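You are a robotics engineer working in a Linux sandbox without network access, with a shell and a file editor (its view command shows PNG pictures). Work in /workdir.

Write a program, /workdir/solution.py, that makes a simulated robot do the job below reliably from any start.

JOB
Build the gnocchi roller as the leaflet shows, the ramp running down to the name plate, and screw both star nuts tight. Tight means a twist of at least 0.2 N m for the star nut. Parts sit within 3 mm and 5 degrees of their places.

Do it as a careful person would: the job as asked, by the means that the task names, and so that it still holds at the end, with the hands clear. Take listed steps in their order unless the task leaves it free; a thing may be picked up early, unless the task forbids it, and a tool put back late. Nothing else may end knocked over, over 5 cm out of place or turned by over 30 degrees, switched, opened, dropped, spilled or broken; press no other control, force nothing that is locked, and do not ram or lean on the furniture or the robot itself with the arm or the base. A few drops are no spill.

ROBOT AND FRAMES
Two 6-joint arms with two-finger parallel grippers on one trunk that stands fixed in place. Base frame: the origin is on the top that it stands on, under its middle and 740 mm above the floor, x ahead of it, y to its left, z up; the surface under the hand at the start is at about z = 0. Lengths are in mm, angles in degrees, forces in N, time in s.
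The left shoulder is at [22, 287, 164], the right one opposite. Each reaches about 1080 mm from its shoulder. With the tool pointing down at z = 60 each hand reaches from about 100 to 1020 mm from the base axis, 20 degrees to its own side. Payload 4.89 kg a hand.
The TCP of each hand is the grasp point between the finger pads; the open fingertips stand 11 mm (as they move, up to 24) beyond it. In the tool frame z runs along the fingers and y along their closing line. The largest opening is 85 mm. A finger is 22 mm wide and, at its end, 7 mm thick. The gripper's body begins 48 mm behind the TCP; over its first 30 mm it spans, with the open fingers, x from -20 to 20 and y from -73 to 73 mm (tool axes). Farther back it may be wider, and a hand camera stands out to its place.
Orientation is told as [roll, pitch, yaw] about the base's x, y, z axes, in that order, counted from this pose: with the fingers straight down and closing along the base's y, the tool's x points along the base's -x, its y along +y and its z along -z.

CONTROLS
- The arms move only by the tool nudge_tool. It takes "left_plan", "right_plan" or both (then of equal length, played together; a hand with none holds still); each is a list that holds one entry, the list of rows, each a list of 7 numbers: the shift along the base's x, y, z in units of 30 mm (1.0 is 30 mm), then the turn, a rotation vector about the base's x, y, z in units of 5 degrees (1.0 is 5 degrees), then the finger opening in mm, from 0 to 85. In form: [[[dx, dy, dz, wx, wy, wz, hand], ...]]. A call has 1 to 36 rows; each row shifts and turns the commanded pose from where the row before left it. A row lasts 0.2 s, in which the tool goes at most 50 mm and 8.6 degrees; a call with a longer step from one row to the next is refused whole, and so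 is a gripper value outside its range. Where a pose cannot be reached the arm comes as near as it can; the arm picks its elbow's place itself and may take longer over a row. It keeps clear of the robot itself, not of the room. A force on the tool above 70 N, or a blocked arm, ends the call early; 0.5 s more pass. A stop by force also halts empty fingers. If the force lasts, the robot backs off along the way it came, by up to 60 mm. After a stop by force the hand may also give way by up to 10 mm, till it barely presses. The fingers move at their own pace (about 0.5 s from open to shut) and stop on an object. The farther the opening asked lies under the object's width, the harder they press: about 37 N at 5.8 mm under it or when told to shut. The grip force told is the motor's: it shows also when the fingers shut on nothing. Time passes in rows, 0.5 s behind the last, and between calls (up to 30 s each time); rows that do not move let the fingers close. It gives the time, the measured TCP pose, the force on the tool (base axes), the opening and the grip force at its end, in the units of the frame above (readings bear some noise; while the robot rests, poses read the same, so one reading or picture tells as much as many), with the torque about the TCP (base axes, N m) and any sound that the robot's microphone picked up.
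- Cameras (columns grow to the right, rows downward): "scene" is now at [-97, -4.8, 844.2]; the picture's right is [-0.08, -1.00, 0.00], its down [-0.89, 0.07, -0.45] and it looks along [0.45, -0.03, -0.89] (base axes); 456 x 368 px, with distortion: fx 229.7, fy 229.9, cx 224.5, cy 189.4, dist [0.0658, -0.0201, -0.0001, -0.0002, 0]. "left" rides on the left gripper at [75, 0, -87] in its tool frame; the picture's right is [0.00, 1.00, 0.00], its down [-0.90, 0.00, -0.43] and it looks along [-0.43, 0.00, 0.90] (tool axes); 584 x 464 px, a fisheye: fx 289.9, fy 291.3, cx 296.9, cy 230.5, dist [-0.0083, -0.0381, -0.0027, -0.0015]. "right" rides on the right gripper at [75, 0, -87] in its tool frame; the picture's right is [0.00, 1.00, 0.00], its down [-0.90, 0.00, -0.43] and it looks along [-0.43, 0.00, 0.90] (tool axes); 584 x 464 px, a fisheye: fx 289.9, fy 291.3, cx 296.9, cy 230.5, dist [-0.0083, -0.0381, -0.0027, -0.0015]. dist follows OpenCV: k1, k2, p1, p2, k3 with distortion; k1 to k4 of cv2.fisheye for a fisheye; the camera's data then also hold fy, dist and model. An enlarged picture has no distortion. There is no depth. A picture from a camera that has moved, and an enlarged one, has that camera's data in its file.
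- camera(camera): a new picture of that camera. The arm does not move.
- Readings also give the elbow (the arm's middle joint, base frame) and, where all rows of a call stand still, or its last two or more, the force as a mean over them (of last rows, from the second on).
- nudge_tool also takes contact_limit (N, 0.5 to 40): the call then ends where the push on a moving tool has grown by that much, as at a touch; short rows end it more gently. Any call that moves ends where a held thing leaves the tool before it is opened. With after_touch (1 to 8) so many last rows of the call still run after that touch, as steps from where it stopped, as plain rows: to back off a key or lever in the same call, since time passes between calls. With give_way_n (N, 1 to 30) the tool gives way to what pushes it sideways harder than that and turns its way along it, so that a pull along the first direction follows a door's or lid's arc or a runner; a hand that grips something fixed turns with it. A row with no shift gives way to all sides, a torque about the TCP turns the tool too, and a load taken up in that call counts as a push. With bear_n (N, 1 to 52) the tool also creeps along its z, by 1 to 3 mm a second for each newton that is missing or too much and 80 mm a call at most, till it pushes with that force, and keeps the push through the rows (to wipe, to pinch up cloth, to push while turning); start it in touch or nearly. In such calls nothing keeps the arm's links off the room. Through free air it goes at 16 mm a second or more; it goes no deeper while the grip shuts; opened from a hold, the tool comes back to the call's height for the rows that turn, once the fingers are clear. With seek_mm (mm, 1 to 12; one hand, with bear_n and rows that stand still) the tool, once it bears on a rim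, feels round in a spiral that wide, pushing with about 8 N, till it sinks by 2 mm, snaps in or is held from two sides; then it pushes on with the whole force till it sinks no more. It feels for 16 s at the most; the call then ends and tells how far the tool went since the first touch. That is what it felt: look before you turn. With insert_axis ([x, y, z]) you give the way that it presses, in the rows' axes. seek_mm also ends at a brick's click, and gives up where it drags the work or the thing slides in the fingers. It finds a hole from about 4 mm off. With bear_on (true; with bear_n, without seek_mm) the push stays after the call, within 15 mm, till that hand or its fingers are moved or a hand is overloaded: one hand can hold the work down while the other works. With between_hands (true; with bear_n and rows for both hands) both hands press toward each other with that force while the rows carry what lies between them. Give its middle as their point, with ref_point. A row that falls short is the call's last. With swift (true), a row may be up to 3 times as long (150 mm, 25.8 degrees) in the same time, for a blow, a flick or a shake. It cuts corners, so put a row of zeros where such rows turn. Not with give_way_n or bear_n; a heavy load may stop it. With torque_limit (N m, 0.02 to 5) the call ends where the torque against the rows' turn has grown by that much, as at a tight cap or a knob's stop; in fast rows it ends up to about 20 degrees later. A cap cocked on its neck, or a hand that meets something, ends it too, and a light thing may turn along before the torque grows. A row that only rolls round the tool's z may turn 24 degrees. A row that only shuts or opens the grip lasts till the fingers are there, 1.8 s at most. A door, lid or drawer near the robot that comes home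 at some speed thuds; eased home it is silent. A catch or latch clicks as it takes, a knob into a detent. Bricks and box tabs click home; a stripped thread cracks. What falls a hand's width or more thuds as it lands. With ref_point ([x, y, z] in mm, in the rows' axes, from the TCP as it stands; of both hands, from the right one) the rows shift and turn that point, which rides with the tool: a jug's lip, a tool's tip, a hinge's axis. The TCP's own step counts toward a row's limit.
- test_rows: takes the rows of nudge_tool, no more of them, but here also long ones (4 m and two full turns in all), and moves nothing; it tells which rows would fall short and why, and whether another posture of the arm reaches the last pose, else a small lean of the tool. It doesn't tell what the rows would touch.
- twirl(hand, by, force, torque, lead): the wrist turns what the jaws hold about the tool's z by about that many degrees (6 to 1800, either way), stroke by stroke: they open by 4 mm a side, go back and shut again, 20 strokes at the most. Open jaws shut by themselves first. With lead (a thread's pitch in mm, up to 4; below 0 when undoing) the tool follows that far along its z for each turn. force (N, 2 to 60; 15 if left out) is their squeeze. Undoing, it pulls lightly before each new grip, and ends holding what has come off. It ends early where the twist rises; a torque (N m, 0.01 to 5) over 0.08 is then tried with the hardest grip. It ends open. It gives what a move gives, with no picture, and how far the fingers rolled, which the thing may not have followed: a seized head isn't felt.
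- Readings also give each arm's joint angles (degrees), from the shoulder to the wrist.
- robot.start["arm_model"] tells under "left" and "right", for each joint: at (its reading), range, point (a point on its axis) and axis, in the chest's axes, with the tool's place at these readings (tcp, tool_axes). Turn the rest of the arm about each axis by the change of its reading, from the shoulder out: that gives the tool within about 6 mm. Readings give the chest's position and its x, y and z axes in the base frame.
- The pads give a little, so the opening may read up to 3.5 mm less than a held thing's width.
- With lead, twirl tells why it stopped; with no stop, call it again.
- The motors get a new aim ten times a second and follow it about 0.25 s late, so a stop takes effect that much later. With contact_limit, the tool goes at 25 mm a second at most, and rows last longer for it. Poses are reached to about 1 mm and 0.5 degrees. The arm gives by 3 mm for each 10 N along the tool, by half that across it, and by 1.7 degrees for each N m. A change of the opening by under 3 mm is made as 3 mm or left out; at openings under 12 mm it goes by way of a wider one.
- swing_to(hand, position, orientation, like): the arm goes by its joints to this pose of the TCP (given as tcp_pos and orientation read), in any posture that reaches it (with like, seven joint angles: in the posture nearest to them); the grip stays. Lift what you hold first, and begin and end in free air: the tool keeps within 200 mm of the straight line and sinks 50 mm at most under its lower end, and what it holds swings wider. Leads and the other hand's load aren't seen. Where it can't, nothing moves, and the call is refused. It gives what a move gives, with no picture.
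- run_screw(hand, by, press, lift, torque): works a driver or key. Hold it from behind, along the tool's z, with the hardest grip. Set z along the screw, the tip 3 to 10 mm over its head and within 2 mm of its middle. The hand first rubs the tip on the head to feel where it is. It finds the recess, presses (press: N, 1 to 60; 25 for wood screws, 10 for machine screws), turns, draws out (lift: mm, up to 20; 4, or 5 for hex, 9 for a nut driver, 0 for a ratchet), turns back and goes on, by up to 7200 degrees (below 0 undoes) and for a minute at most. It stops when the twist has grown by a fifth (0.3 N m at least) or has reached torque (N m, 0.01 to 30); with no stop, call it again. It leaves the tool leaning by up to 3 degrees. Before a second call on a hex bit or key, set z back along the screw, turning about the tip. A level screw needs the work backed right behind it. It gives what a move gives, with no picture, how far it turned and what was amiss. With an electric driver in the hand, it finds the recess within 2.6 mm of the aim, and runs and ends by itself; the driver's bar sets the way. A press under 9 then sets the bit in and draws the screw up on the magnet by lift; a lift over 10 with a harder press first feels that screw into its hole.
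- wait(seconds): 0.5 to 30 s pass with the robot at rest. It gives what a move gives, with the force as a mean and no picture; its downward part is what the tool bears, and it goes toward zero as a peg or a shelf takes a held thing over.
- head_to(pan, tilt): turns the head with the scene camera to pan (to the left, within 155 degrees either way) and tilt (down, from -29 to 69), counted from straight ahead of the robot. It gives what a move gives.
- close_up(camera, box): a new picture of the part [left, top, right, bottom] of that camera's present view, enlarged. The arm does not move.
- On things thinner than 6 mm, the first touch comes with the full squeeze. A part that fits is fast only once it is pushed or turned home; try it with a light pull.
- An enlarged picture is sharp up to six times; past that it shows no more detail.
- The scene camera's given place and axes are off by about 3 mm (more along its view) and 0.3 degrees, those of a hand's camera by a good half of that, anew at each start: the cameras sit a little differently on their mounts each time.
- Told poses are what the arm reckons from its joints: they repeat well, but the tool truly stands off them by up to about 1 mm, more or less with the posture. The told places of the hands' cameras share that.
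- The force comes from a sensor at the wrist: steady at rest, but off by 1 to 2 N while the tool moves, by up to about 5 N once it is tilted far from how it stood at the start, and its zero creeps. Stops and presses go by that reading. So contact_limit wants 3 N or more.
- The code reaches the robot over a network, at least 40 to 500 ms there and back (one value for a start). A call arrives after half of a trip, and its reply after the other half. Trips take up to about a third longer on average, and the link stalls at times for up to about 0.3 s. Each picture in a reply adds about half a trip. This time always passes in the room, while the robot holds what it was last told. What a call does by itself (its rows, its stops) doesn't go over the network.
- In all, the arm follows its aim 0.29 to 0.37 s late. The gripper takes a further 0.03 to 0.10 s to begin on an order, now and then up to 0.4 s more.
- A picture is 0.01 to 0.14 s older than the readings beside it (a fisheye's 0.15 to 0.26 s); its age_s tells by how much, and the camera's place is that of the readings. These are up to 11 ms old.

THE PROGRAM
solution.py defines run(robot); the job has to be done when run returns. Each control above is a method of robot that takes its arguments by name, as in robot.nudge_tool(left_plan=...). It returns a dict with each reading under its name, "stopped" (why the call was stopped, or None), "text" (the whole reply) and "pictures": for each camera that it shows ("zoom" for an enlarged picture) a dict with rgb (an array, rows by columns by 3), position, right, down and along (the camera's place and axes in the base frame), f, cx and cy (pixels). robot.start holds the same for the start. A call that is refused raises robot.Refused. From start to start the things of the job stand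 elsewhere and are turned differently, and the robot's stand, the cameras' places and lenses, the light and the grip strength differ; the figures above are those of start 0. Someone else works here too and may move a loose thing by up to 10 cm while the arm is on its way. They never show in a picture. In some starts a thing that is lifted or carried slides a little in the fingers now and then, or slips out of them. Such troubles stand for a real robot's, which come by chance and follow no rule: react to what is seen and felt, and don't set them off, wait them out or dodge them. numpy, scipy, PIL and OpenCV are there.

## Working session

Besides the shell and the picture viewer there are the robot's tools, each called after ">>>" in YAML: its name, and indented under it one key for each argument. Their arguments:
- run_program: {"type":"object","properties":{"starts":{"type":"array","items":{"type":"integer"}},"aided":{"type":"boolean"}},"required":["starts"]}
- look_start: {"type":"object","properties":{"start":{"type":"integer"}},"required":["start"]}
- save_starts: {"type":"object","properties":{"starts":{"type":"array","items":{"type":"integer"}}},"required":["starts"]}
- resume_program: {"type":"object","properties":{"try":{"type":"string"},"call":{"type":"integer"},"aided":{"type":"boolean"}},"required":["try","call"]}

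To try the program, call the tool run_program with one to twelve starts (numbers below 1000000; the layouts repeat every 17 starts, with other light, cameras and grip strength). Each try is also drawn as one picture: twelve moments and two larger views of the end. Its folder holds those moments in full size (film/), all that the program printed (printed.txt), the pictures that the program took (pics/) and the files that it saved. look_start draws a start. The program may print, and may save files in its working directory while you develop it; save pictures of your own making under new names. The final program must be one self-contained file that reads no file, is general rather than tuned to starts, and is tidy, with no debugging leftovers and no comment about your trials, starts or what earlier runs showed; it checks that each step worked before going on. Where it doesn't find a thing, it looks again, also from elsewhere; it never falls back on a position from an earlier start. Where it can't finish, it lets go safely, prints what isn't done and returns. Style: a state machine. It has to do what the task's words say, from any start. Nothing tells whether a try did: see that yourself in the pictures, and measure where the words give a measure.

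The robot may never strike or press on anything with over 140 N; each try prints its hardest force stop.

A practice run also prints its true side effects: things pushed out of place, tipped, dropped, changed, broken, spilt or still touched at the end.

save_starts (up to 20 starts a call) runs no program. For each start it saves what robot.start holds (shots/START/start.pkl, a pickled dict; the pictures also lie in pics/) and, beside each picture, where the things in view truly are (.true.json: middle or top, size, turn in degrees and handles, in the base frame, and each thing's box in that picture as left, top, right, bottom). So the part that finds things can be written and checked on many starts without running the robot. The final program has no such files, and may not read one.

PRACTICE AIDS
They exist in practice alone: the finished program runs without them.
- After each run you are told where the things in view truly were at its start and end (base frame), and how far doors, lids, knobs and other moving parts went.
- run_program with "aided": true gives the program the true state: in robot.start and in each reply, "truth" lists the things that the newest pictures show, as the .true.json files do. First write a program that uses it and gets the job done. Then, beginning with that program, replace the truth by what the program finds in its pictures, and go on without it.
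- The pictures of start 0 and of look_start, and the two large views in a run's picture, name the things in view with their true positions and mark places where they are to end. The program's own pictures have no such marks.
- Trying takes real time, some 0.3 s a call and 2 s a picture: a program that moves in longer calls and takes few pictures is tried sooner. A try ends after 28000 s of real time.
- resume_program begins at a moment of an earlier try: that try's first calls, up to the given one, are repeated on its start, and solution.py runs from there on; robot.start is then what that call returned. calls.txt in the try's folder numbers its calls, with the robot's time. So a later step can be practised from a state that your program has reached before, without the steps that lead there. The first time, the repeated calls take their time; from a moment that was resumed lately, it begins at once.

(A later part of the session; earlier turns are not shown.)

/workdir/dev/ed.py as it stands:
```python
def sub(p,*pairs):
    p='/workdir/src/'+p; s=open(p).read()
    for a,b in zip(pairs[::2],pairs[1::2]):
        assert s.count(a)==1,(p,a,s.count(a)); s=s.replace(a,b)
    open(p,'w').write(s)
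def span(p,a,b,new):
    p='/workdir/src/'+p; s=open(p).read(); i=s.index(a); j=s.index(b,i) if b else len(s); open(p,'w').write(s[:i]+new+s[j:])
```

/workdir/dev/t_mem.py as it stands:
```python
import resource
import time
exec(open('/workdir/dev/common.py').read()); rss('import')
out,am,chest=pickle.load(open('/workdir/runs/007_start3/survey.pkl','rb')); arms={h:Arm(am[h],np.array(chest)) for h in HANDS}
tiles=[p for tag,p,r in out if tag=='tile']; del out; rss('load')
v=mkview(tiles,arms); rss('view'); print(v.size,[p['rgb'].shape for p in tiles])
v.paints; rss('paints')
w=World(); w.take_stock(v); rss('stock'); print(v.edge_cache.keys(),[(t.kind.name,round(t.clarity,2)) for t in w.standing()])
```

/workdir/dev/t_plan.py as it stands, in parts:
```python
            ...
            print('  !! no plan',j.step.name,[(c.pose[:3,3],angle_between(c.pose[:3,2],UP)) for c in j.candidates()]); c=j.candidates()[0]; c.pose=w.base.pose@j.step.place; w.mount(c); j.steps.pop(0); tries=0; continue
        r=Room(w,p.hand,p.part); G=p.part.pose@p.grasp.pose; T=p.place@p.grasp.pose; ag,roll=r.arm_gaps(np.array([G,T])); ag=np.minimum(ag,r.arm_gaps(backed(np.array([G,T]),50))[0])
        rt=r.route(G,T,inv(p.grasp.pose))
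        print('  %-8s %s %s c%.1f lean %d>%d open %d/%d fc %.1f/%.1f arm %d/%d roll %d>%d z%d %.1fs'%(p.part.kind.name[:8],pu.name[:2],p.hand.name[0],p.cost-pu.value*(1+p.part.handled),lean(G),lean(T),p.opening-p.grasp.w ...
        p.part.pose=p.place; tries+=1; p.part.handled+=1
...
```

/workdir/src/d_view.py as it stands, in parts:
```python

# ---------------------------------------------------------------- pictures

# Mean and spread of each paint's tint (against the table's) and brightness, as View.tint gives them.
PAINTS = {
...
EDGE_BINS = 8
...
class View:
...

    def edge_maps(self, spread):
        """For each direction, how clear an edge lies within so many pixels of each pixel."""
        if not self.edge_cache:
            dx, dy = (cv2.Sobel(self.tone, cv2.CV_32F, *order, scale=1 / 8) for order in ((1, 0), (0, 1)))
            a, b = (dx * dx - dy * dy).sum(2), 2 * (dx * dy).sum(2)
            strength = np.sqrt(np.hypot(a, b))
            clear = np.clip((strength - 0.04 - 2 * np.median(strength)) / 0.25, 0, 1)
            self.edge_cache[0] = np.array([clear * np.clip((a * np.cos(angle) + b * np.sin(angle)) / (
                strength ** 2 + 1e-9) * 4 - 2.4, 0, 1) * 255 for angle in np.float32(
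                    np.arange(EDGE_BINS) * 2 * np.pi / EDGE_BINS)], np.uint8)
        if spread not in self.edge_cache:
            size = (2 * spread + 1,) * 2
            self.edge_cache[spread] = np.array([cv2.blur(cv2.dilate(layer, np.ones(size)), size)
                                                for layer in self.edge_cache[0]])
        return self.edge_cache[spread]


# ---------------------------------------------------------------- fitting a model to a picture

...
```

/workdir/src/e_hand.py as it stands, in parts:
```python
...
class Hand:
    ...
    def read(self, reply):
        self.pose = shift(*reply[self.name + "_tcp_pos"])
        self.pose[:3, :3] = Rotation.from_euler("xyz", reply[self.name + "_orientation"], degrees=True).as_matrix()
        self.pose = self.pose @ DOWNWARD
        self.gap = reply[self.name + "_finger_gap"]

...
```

```bash
cd /workdir && export OMP_NUM_THREADS=1 OPENBLAS_NUM_THREADS=1 && python3 - <<'E'
exec(open('/workdir/dev/ed.py').read())
span('d_view.py','    def edge_maps','\n\n# ------','''    def edge_maps(self, spread):
        """For each direction, how clear an edge lies within so many pixels of each pixel."""
        if not self.edge_cache:
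            dx, dy = (cv2.Sobel(self.tone, cv2.CV_32F, *order, scale=1 / 8) for order in ((1, 0), (0, 1)))
            a, b = (dx * dx - dy * dy).sum(2), 2 * (dx * dy).sum(2)
            strength = np.sqrt(np.hypot(a, b))
            clear = np.clip((strength - 0.04 - 2 * np.median(strength)) / 0.25, 0, 1)
            self.edge_cache[0] = np.array([np.uint8(255 * clear * np.clip(
                (a * np.cos(angle) + b * np.sin(angle)) / (strength ** 2 + 1e-9) * 4 - 2.4, 0, 1))
                for angle in np.float32(np.arange(EDGE_BINS) * 2 * np.pi / EDGE_BINS)])
        if spread not in self.edge_cache:
            for stale in list(self.edge_cache)[1:-1]:
                del self.edge_cache[stale]
            size = (2 * spread + 1,) * 2
            self.edge_cache[spread] = np.array([cv2.blur(cv2.dilate(layer, np.ones(size)), size)
                                                for layer in self.edge_cache[0]])
        return self.edge_cache[spread]
''')
E
python3 dev/t_mem.py; sed -i 's/r=Room(w,p.hand,p.part);/r=Room(w,p.hand,p.part,1.0);/; s/z%d %.1fs/z%s %.1fs/; s/\*roll,rt\[0\]\[2,3\]/*roll,[int(q[2,3]-G[2,3]) for q in rt[:-1:2]]/' dev/t_plan.py
(python3 dev/t_plan.py 0 10 11 15 16 2 3 13 > /tmp/p1.txt &  python3 dev/t_plan.py 1 4 5 6 7 8 9 > /tmp/p2.txt; wait); cat /tmp/p1.txt /tmp/p2.txt | sed 's/, /,/g' | grep -E "==|!!|side|pu |star nut S[HT]" | cut -c1-130
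```

```text
import 91 MB peak; now 91 cpu 0.5
load 101 MB peak; now 94 cpu 0.5
view 171 MB peak; now 171 cpu 0.9
[1622  900] [(373, 456, 3), (373, 456, 3), (373, 456, 3), (373, 456, 3), (373, 456, 3), (373, 456, 3)]
paints 224 MB peak; now 207 cpu 1.5
stock 264 MB peak; now 264 cpu 28.7
dict_keys([0, 2, 1]) [('base', np.float64(0.84)), ('leaflet', np.float64(0.81)), ('side frame board', 0.0), ('roller board', 0.0), ('ramp', np.float64(0.91)), ('side frame', np.float64(0.76)), ('side frame', np.float64(0.75)), ('plain roller', np.float64(0.79)), ('crank roller', np.float64(0.72)), ('hopper', np.float64(0.86)), ('star nut', np.float64(0.8)), ('star nut', np.float64(0.78)), ('dough pusher', np.float64(0.78)), ('mast', 0.0)]
== _start0
  side fra MO l c2.3 lean 0>0 open 18/18 fc 0.0/1.4 arm 99/99 roll 91>89 z[53,53,53,73,131,131] 2.0s
  side fra MO l c2.8 lean 15>15 open 18/18 fc 0.0/1.6 arm 99/99 roll 87>80 z[48,48,48,48,68,131,131,131,131] 0.3s
  star nut ST l c6.7 lean 37>53 open 11/17 fc 1.1/0.0 arm 99/86 roll 25>-22 z[27,32,39,45,48,48,47] 0.8s
  dough pu MO l c2.2 lean 0>0 open 18/18 fc 0.0/2.0 arm 99/99 roll 25>-1 z[90,150,179,179] 0.6s
== start10
  side fra MO l c2.3 lean 0>0 open 18/18 fc 0.0/1.4 arm 99/99 roll 91>89 z[54,54,54,54,132,132] 1.9s
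  side fra MO l c2.8 lean 15>15 open 18/18 fc 0.0/1.6 arm 99/99 roll 87>80 z[48,48,48,48,48,73,132,132,132,132] 0.3s
  star nut SH l c3.1 lean 34>11 open 18/18 fc 0.0/0.0 arm 99/99 roll -71>6 z[32,31,28,23,19] 4.1s
  star nut ST l c5.1 lean 26>53 open 17/17 fc 0.2/0.0 arm 42/99 roll 7>38 z[45,45,45,45,45,44] 1.9s
  dough pu MO l c2.2 lean 0>0 open 18/18 fc 0.0/2.0 arm 99/99 roll -4>0 z[66,112,162,162,162] 0.5s
== start11
  side fra MO r c1.6 lean 0>0 open 18/18 fc 0.0/1.4 arm 99/99 roll -5>-42 z[53,53,53,53,72,130] 0.9s
  side fra MO r c2.0 lean 0>0 open 18/18 fc 0.0/1.4 arm 25/99 roll 7>-49 z[45,46,46,46,46,86,130,130,130] 0.6s
  dough pu ST l c2.1 lean 1>0 open 18/18 fc 0.0/0.0 arm 99/99 roll 72>46 z[29,114,126,126,130,130,93,27,27] 2.9s
  star nut ST l c5.8 lean 25>60 open 17/17 fc 0.0/0.0 arm 32/99 roll 70>3 z[28,33,143,170,179,179,168,151,112,85] 0.9s
  dough pu MO r c2.4 lean 0>0 open 18/18 fc 0.0/2.0 arm 38/99 roll -12>43 z[28,31,133,162,162,162] 0.5s
== start13
  side fra MO l c2.3 lean 0>0 open 18/18 fc 0.0/1.4 arm 99/99 roll 91>91 z[52,52,52,66,131,131] 1.9s
  side fra MO l c2.8 lean 15>15 open 18/18 fc 0.0/1.6 arm 99/99 roll 87>82 z[50,52,52,52,52,132,132,132,132] 0.3s
  star nut SH l c1.4 lean 8>11 open 18/18 fc 0.0/0.0 arm 99/99 roll 10>5 z[27,26,25] 1.7s
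  star nut ST l c5.4 lean 20>60 open 17/17 fc 0.0/0.0 arm 99/31 roll 0>-25 z[32,40,44,44,44] 0.9s
  dough pu MO l c2.8 lean 0>0 open 18/18 fc 0.0/2.0 arm 99/99 roll 76>1 z[31,104,134,163,163,163] 0.6s
== start15
  side fra MO r c1.5 lean 0>0 open 18/18 fc 0.0/1.4 arm 37/99 roll -5>-33 z[53,53,53,73,131,131] 0.9s
  side fra MO l c3.7 lean 30>30 open 18/18 fc 0.0/1.6 arm 38/42 roll 61>34 z[48,48,48,48,48,132,132,132,132] 0.6s
  dough pu ST l c4.2 lean 15>15 open 18/18 fc 0.0/0.0 arm 99/99 roll -14>18 z[121,148,148,148,148,148,121,43] 3.9s
  star nut ST l c7.4 lean 35>45 open 4/17 fc 2.6/0.0 arm 99/99 roll -8>-2 z[82,78,71,67,67] 7.8s
  star nut SH l c2.0 lean 11>11 open 18/18 fc 0.0/0.0 arm 99/99 roll -43>-26 z[45,50,108,138,142,138,135,104,56] 2.9s
  star nut ST l c5.3 lean 34>45 open 17/17 fc 0.2/0.0 arm 99/52 roll -13>41 z[30,38,44,47,48,47] 1.2s
  dough pu MO l c2.5 lean 0>0 open 18/18 fc 0.0/2.0 arm 99/99 roll 16>-56 z[26,36,163,163,163] 0.5s
== start16
  side fra MO r c1.5 lean 0>0 open 18/18 fc 0.0/1.4 arm 99/99 roll -5>-30 z[53,53,53,53,73,131] 0.8s
  side fra MO r c1.5 lean 0>0 open 18/18 fc 0.0/1.4 arm 99/99 roll 7>-38 z[48,48,48,48,48,73,131,131,131] 0.6s
  star nut ST r c4.5 lean 35>35 open 17/17 fc 0.0/0.0 arm 22/37 roll -17>-12 z[27,27,55,87,104,121,150,150,150,121,73,27] 2.0s
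  star nut ST r c7.7 lean 37>53 open 17/17 fc 1.3/0.0 arm 99/48 roll 117>19 z[29,38,46,50,50,48] 5.8s
  dough pu MO r c2.5 lean 0>0 open 18/18 fc 0.0/2.0 arm 38/99 roll -29>55 z[32,118,163,163,163] 0.6s
== _start2
  side fra MO l c2.2 lean 15>15 open 18/18 fc 0.0/1.6 arm 99/99 roll 23>0 z[278,278,278,278,354,355] 1.8s
  side fra MO r c2.5 lean 0>0 open 18/18 fc 0.0/1.4 arm 99/99 roll -110>-85 z[81,81,81,81,81,164,164,164,164] 1.4s
  dough pu MO r c2.2 lean 0>0 open 18/18 fc 0.0/2.0 arm 99/99 roll 3>4 z[75,133,163,163,163] 0.5s
== _start3
  side fra MO r c1.5 lean 0>0 open 18/18 fc 0.0/1.4 arm 99/99 roll -5>-34 z[53,53,53,53,73,131] 0.9s
  side fra MO r c1.7 lean 0>0 open 18/18 fc 0.0/1.4 arm 27/99 roll 7>-42 z[48,48,48,48,48,73,131,131,131,131] 0.6s
  star nut SH l c1.9 lean 11>11 open 18/18 fc 0.2/0.0 arm 27/99 roll -21>16 z[64,65,43] 5.2s
  star nut ST r c6.6 lean 20>60 open 17/17 fc 0.0/0.0 arm 23/32 roll -31>-88 z[32,40,44,45,44] 1.0s
  dough pu MO l c2.9 lean 0>0 open 18/18 fc 0.0/2.0 arm 35/99 roll -87>-58 z[27,76,133,163,163] 0.5s
== _start1
  side fra MO r c1.5 lean 0>0 open 18/18 fc 0.0/1.4 arm 99/99 roll -5>-32 z[53,53,53,73,132,132] 1.0s
  side fra MO r c1.5 lean 0>0 open 18/18 fc 0.0/1.4 arm 99/99 roll 7>-40 z[49,49,49,49,67,132,132,132,132] 0.6s
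  star nut ST r c5.2 lean 35>35 open 17/17 fc 0.0/0.0 arm 20/39 roll -16>-28 z[27,27,27,43,103,121,150,150,150,121,88,27] 2.0s
  star nut ST r c8.2 lean 30>60 open 17/17 fc 1.4/0.0 arm 99/36 roll 112>15 z[29,35,42,46,47,46] 5.5s
  dough pu MO r c2.7 lean 0>0 open 18/18 fc 0.0/2.0 arm 26/99 roll 3>52 z[47,132,179,179,179] 0.5s
== _start4
  side fra MO r c1.5 lean 0>0 open 18/18 fc 0.0/1.4 arm 39/99 roll -5>-24 z[53,53,53,67,131,131] 0.8s
  side fra MO l c3.2 lean 15>15 open 18/18 fc 0.0/1.6 arm 22/99 roll 52>30 z[48,48,48,48,48,116,132,132,132] 0.5s
  star nut SH l c3.5 lean 39>11 open 18/18 fc 0.6/0.0 arm 32/99 roll 3>17 z[43,42,39,35] 3.4s
  star nut ST l c6.6 lean 20>60 open 17/17 fc 0.0/0.0 arm 23/37 roll 9>-106 z[27,30,35,47,69,69,48] 0.7s
  dough pu MO l c2.8 lean 0>0 open 18/18 fc 0.0/2.0 arm 99/99 roll -86>-50 z[27,74,133,163,163,163] 0.5s
== _start5
  side fra MO r c1.5 lean 0>0 open 18/18 fc 0.0/1.4 arm 99/99 roll -6>-33 z[53,53,53,73,131,131] 1.0s
  side fra MO r c1.5 lean 0>0 open 18/18 fc 0.0/1.4 arm 42/99 roll 6>-41 z[49,49,49,49,51,131,131,131,131] 0.7s
  dough pu ST r c1.8 lean 0>0 open 18/18 fc 0.0/0.0 arm 42/99 roll -33>-7 z[103,148,148,148,148,148,74,44,44] 3.8s
  star nut ST l c5.8 lean 18>60 open 17/17 fc 0.0/0.0 arm 29/33 roll -3>11 z[63,78,86,126,145,151,136,96,58] 1.4s
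  dough pu MO r c2.5 lean 0>0 open 18/18 fc 0.0/2.0 arm 99/99 roll -7>52 z[28,28,88,163,163,163] 0.5s
== _start6
  side fra MO r c1.5 lean 0>0 open 18/18 fc 0.0/1.4 arm 99/99 roll -5>-33 z[53,53,53,74,132,132] 0.9s
  side fra MO r c1.5 lean 0>0 open 18/18 fc 0.0/1.4 arm 99/99 roll 6>-41 z[49,49,49,49,68,132,132,132,132] 0.6s
  star nut ST r c7.2 lean 30>60 open 17/17 fc 1.2/0.0 arm 32/30 roll -25>-5 z[64,76,105,113,119,123,137,137,84,46] 5.3s
  dough pu MO l c2.6 lean 0>0 open 18/18 fc 0.0/2.0 arm 30/99 roll -53>-56 z[120,148,179,179,179] 0.6s
== _start7
  side fra MO r c1.5 lean 0>0 open 18/18 fc 0.0/1.4 arm 99/99 roll -5>-32 z[53,53,53,67,131,131] 0.9s
  side fra MO r c1.5 lean 0>0 open 18/18 fc 0.0/1.4 arm 99/99 roll 7>-40 z[48,48,48,48,48,115,131,131,131] 0.6s
  star nut SH l c1.3 lean 1>11 open 18/18 fc 0.0/0.0 arm 31/99 roll 17>17 z[26,25,24] 3.6s
  star nut ST r c6.3 lean 26>53 open 17/17 fc 0.0/0.0 arm 23/32 roll -30>-91 z[31,40,45,46,46] 0.8s
  dough pu MO l c10.9 lean 17>60 open 12/12 fc 1.5/0.5 arm 99/21 roll 102>12 z[112,129,172,194,207,206] 0.2s
== _start8
  side fra MO r c1.5 lean 0>0 open 18/18 fc 0.0/1.4 arm 40/99 roll -5>-33 z[53,53,53,73,131,131] 0.7s
  side fra MO l c2.3 lean 15>15 open 18/18 fc 0.0/1.6 arm 29/99 roll 52>24 z[48,48,48,48,68,131,131,131,131] 0.4s
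  star nut SH l c3.9 lean 26>11 open 12/18 fc 1.2/0.0 arm 43/99 roll -57>-56 z[55,40,34] 4.7s
  star nut ST l c7.3 lean 23>60 open 7/17 fc 1.4/0.0 arm 36/37 roll 33>-58 z[48,63,61,57,57,57,57,57,56] 5.0s
  star nut ST l c5.5 lean 26>53 open 17/17 fc 0.1/0.0 arm 99/32 roll -33>-88 z[53,106,151,164,180,181,181,97,43] 1.7s
  dough pu MO l c2.5 lean 0>0 open 18/18 fc 0.0/2.0 arm 99/99 roll 14>-56 z[47,99,150,179,179,179] 0.6s
== _start9
  side fra MO l c2.3 lean 0>0 open 18/18 fc 0.0/1.4 arm 99/99 roll 91>89 z[111,111,111,111,111,131,131] 0.9s
  side fra MO l c2.3 lean 0>0 open 18/18 fc 0.0/1.4 arm 99/99 roll 91>88 z[48,48,48,71,131,131,131,131] 0.5s
  dough pu MO l c2.3 lean 0>0 open 18/18 fc 0.0/2.0 arm 99/99 roll 52>-1 z[130,179,179,179] 0.5s
```

```bash
cd /workdir && ls && ls dev src && wc -l src/*.py && cat dev/mk.sh && free -m
```

```text
__pycache__
dev
pics
runs
shots
solution.py
src
start0
view
dev:
add_truth.py
col.pkl
common.py
dbg.py
dimfit.py
ed.py
ex1.py
ex2.py
ex3.py
layouts.pkl
lg.sh
lib0.py
log.py
meas.py
mech.py
mk.sh
mont.py
pmodels.py
replay.py
res.sh
snap.py
t10.py
t11.py
t7.py
t8.py
t9.py
t_arm.py
t_col.py
t_find.py
t_mast.py
t_mem.py
t_plan.py
t_reach.py
truths.pkl

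src:
a_geom.py
b_shapes.py
c_arm.py
d_view.py
e_hand.py
f_kinds.py
g_world.py
h_plan.py
i_job.py
   305 src/a_geom.py
   124 src/b_shapes.py
   130 src/c_arm.py
   313 src/d_view.py
   138 src/e_hand.py
   164 src/f_kinds.py
   275 src/g_world.py
   240 src/h_plan.py
   543 src/i_job.py
  2232 total
#!/bin/bash
# mk.sh [extra files...] : solution.py = src/* + extras
cd /workdir && cat src/*.py "$@" > solution.py && python3 -m py_compile solution.py && wc -l solution.py
               total        used        free      shared  buff/cache   available
Mem:            3984         332        3590          13         290        3652
Swap:              0           0           0
```

```bash
cd /workdir && cat src/h_plan.py
```

```text
# ---------------------------------------------------------------- planning

STEEPEST = 64.0
HOVER, BACK_OFF = 70.0, 50.0
HEADROOM, ELBOW_ROOM = 27.0, 5.0

Place = collections.namedtuple("Place", "pose cost")
Plan = collections.namedtuple("Plan", "cost hand part grasp place opening release")
Fingers = collections.namedtuple("Fingers", "cost opening")


class Purpose(enum.Enum):
    """What a part is picked up for. The value is the cost of the handling that is still to come after it."""
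    MOUNT = 0     # to set it in its place
    STAND = 14    # to stand it on a board so that it can be set in from there
    SHIFT = 21    # to lay it where there is more room


def thinned(points, cell):
    return points[np.unique(points // cell, axis=0, return_index=True)[1]]


def ball_gaps(points, centres, radii):
    return (np.linalg.norm(points[..., None, :] - centres, axis=-1) - radii).min(-1)


def turns_between(a, b):
    return np.degrees(np.arccos(np.clip(((a[..., :3, :3] * b[..., :3, :3]).sum((-1, -2)) - 1) / 2, -1, 1)))


class Room:
    """All that a hand, its arm and the part that it handles have to keep clear of. Plans are made with the full
    margins and carried out with a share of them, so that they outlast a closer look."""

    def __init__(self, world, hand, part=None, share=0.4):
        self.hand, self.part, self.share = hand, part, share
        self.hulls, self.top = world.hulls(part), world.top(part)
        self.skyline = Relief(self.hulls, 28)
        self.points = np.concatenate([apply(thing.pose, thing.shape.points) for thing in world.standing(part)])
        other = next(other for other in hand.body.hands if other is not hand)
        _, _, centres, radii = other.arm.balls(other.pose[None])
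        gripper = apply(other.pose, [[0, 0, -20], [0, 0, -70], [0, 0, -120], [50, 0, -100]])
        columns = [each.arm.root * [1, 1, share] for each in (hand, other) for share in (0.2, 0.6, 1)]
        centres, radii = np.r_[columns, centres[0], gripper], np.r_[[60] * 6, radii, [60] * 4]
        self.robot_balls = centres, radii
        other_arm = (centres[3:, None] + radii[3:, None, None] * BALL).reshape(-1, 3)
        rim = [] if world.leaflet.pose is None else [apply(world.leaflet.pose, LEAFLET.shape.edge_points)]
        self.tree = cKDTree(self.points)
        self.coarse_tree = cKDTree(np.concatenate([thinned(self.points, 12), other_arm, *rim]))
        self.finger_cache = {}

    def arm_gaps(self, poses):
        """For each tool pose: how near the arm comes to anything (far below 0 if out of reach), and its roll."""
        leeway, roll, centres, radii = self.hand.arm.balls(poses)
        distances = self.coarse_tree.query(centres, distance_upper_bound=95)[0]
        return np.where(leeway > self.share, (np.minimum(distances, centres[..., 2]) - radii).min(1), -np.inf), roll

    def strain(self, poses):
        """How awkward it is for the arm to come to each tool pose and to leave it; infinite where it will not do."""
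        lean = np.degrees(np.arccos(np.clip(-poses[..., 2, 2], -1, 1)))
        costs, upright = np.full(lean.shape, np.inf), lean < STEEPEST
        if upright.any():
            gaps, roll = self.arm_gaps(poses[upright])
            gaps = np.minimum(gaps, self.arm_gaps(backed(poses[upright], BACK_OFF))[0])
            costs[upright] = np.where(gaps > self.share * ELBOW_ROOM, (lean[upright] / 32) ** 2 + (roll / 150) ** 2
                                      + (np.maximum(0, 32 - gaps) / 10) ** 2, np.inf)
        for pose in self.hand.shunned:
            near = np.linalg.norm(poses[..., :2, 3] - pose[:2, 3], axis=-1) < 130
            costs += 3 * near * np.exp(-(turns_between(poses, pose) / 25) ** 2)
        return costs

    def gap(self, shape, poses, reach=10.0):
        """How near a shape comes to the table and the things at any of these poses."""
        points = np.concatenate([apply(pose, shape.points) for pose in poses])
        gap = min(points[:, 2].min(), self.hulls.distance(points, reach).min())
        if gap > 0:
            near = self.tree.query_ball_point(apply(poses[0], shape.middle), shape.radius + reach)
            if near:
                gap = min(gap, shape.hulls.distance(apply(inv(poses[0]), self.points[near]), reach).min())
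        return gap

    def fingers(self, pose, width):
        """The best opening to come to a grasp with or to leave it with, and a cost for how tight that is."""
        key = (width, *(pose[:3] * [10, 10, 10, 1]).round(1).ravel())
        if key not in self.finger_cache:
            shut = self.gap(gripper_shape(round(width)), [lifted(pose, height) for height in (0, 15, 40, 80)])
            room, opening = shut, None
            for spare in (2.5, 4, 6, 9) * bool(shut > 0.5):
                wider = min(round(width + 2 * spare), WIDEST)
                gap = self.gap(gripper_shape(wider), [backed(pose, back) for back in (0, 12, 35, HOVER)])
                gap = min(gap, 0.35 * (wider - width))
                if opening is not None and gap <= room:
                    break
                room, opening = gap, wider
            room = min(room, shut)
            self.finger_cache[key] = Fingers(0.6 * max(0, 5 - room) if room > 0.5 else np.inf, opening)
        return self.finger_cache[key]

    def outline(self, hold):
        """Points of the gripper and of its load, in the tool frame."""
        points = gripper_shape(60).points[::4]
        return points if hold is None else np.r_[points, apply(hold, self.part.shape.points[::4])]

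    def above(self, pose, hold=None, headroom=HEADROOM):
        """The tool pose, raised over all things. With a load, which may slip, only over those that are near."""
        points = apply(pose, self.outline(hold))
        ground = self.top if hold is None else self.skyline.under(points)
        return lifted(pose, max(0.0, np.max(ground + headroom - points[:, 2])))

    def flight(self, start, end, hold, headroom):
        """Stops from above one tool pose to above another. A load goes no higher than it has to."""
        ends = [self.above(pose, hold, headroom) for pose in (start, end)]
        if hold is None:
            return ends
        poses = np.array([start, *self.hand.sweep([start, lifted(end, start[2, 3] - end[2, 3])], 25, 10)])
        poses[:, 2, 3] = 0
        heights = maximum_filter1d([self.above(pose, hold, headroom)[2, 3] for pose in poses], 3)
        heights[[0, -1]] = np.maximum(heights[[0, -1]], [pose[2, 3] for pose in ends])
        poses[:, 2, 3] = np.minimum(np.maximum.accumulate(heights), np.maximum.accumulate(heights[::-1])[::-1])
        return list(poses)

    def swept(self, stops, hold):
        """The tool poses on a way from stop to stop, and the points of the gripper and its load at each."""
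        poses, outline = self.hand.sweep(stops, 25, 10), self.outline(hold)
        return poses, np.array([apply(pose, outline) for pose in poses])

    def arm_clear(self, stops, hold, margin):
        """Whether on this way the arm keeps its distance from everything, and the hand from the robot."""
        poses, points = self.swept(stops, hold)
        gaps, roll = self.arm_gaps(poses)
        if gaps.min() < margin or np.abs(np.diff(roll, prepend=roll[0])).max() > 90:
            return False
        _, _, centres, radii = self.hand.arm.balls(poses)
        few, upper_arm = points[:, ::12], slice(0, len(radii) // 2)
        return min(ball_gaps(few, *self.robot_balls).min(),
                   ball_gaps(few, centres[:, None, upper_arm], radii[upper_arm]).min()) > 8

    def route(self, start, end, hold=None):
        """Stops on a way from one tool pose to another: up, across and down. None if there is no way."""
        first, last = self.arm_gaps(np.array([start, end]))[0]
        for margin, headroom in itertools.product((25.0, 10 * self.share), (HEADROOM, 60, 110, 170, 250)):
            stops = self.flight(start, end, hold, headroom)
            arm_margin = min(margin, max(first, -8) - 2, max(last, self.share * ELBOW_ROOM) - 2)
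            if (self.arm_clear([start, *stops, end], hold, arm_margin)
                    and self.hulls.distance(self.swept(stops, hold)[1].reshape(-1, 3), margin).min() >= margin
                    and self.gap(gripper_shape(40), straight(end, stops[-1], 25, 10)) > 0
                    and self.gap(gripper_shape(40), straight(stops[0], start, 25, 10)[:-1]) > -4):
                return [*stops, end]
        return None

    def way_back(self, end):
        """A way to a pose, if need be by going back along the hand's trail till a way opens."""
        trail = [self.hand.pose, *self.hand.trail[::-1]]
        for i in range(0, len(trail), 4):
            stops = self.route(trail[i], end)
            if stops:
                return trail[1:i + 1] + stops
        return trail[1:] + [end]

    def viewpoints(self, point, distance):
        """Tool poses from which the hand's camera sees a point past the fingers, the easiest first."""
        aim = inv(shift(*CAMERA_PLACE + distance * np.array([-0.2, 0, 1])))
        poses = np.array([shift(*point) @ rot_z(yaw) @ DOWNWARD @ aim for yaw in range(0, 360, 30)])
        costs = self.strain(poses) + turns_between(poses, self.hand.pose) / 180
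        return [poses[i] for i in np.argsort(costs) if np.isfinite(costs[i])]

    def way_to(self, pose):
        """A way for the empty hand that the robot agrees with, or None."""
        stops = self.route(self.hand.pose, pose)
        return stops if stops and self.hand.reaches(stops) else None

    def plan(self, options, places, holding=False):
        """The cheapest way to take the part with one of these grasps to one of these places, or None."""
        holds = np.array([grasp.pose for grasp in options])
        picks = self.part.pose @ holds
        costs = np.array([grasp.cost for grasp in options]) + (
            0 if holding else self.strain(picks) + turns_between(picks, self.hand.pose) / 300)
        usable = np.flatnonzero(np.isfinite(costs))
        goals = np.array([place.pose for place in places])[:, None] @ holds[usable]
        totals = (costs[usable] + self.strain(goals) + turns_between(goals, picks[usable]) / 300
                  + np.array([place.cost for place in places])[:, None])
        queue = [(totals[j, i], 0, j, i) for j, i in np.argwhere(np.isfinite(totals))]
        heapq.heapify(queue)
        ways_in, misses = {}, 0
        while queue and misses < 12:
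            cost, stage, j, i = heapq.heappop(queue)
            grasp, pick, goal = options[usable[i]], picks[usable[i]], goals[j, i]
            if stage < 2:
                cost += 0 if holding and stage == 0 else self.fingers((pick, goal)[stage], grasp.width).cost
                if np.isfinite(cost) and ways_in.get(i, True) is not None:
                    heapq.heappush(queue, (cost, stage + 1, j, i))
                continue
            if i not in ways_in:
                stops = [] if holding else self.route(self.hand.pose, backed(pick, HOVER))
                ways_in[i] = stops if holding or stops and self.hand.reaches(stops + [pick]) else None
            if ways_in[i] is not None:
                stops = self.route(pick, goal, inv(grasp.pose))
                if stops and self.hand.reaches(ways_in[i] + [pick] + stops):
                    return Plan(cost, self.hand, self.part, grasp, places[j].pose,
                                self.fingers(pick, grasp.width).opening, self.fingers(goal, grasp.width).opening)
                misses += 1
        return None


def final_places(world, step):
    """The poses in which a step's part is right."""
    return [Place(world.base.pose @ step.place @ rot_x(spin) @ like, abs(spin) / 40)
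            for spin in step.spins for like in step.kind.likenesses]


def resting_places(world, part, rests):
    """Free places on the boards where a part can be put down in one of these ways."""
    hulls, kind = world.hulls(part, *world.boards), part.kind
    spots = []
    for board in world.boards:
        if board.pose is not None:
            seats = np.array([seat[:2, 3] for _, seat in board.kind.seats])
            edge = min(kind.shape.radius, 45)
            spots += [apply(board.pose, spot + BOARD_TOP * UP) for spot in lattice(110 - edge, 135 - edge, 20)
                      if np.linalg.norm(seats - spot[:2], axis=1).min() > 60]
    spots = np.array(spots).reshape(-1, 3)
    room = np.min([hulls.distance(spots + height * UP, 150.0) for height in (5, 25, 60)], axis=0) if len(spots) else 0
    costs = (np.linalg.norm(spots - TABLE_MIDDLE, axis=1) / 200 + np.maximum(0, 300 - spots[:, 0]) / 50
             + np.maximum(0, kind.shape.radius + 50 - room) / 15)
    chosen = []
    for i in np.argsort(costs):
        if len(chosen) < 4 and all(np.linalg.norm(spots[i] - spots[j]) > 70 for j in chosen):
            chosen.append(i)
    rests = {tuple((rest @ like)[2, :3].round(2)): rest @ like for rest in rests for like in kind.likenesses}
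    rests = sorted(rests.values(), key=lambda rest: -rest[2, :3] @ part.pose[2, :3])[:4]
    places = []
    for i, rest, yaw in itertools.product(chosen, rests, range(0, 360, 30)):
        pose = rot_z(yaw) @ rest
        pose = shift(*spots[i] - apply(pose, kind.shape.middle) * [1, 1, 0]) @ pose
        pose = lifted(pose, BOARD_TOP - apply(pose, kind.shape.points)[:, 2].min())
        if hulls.distance(apply(pose, kind.shape.points[::5])).min() > 8:
            places.append(Place(pose, costs[i]))
    return places
```

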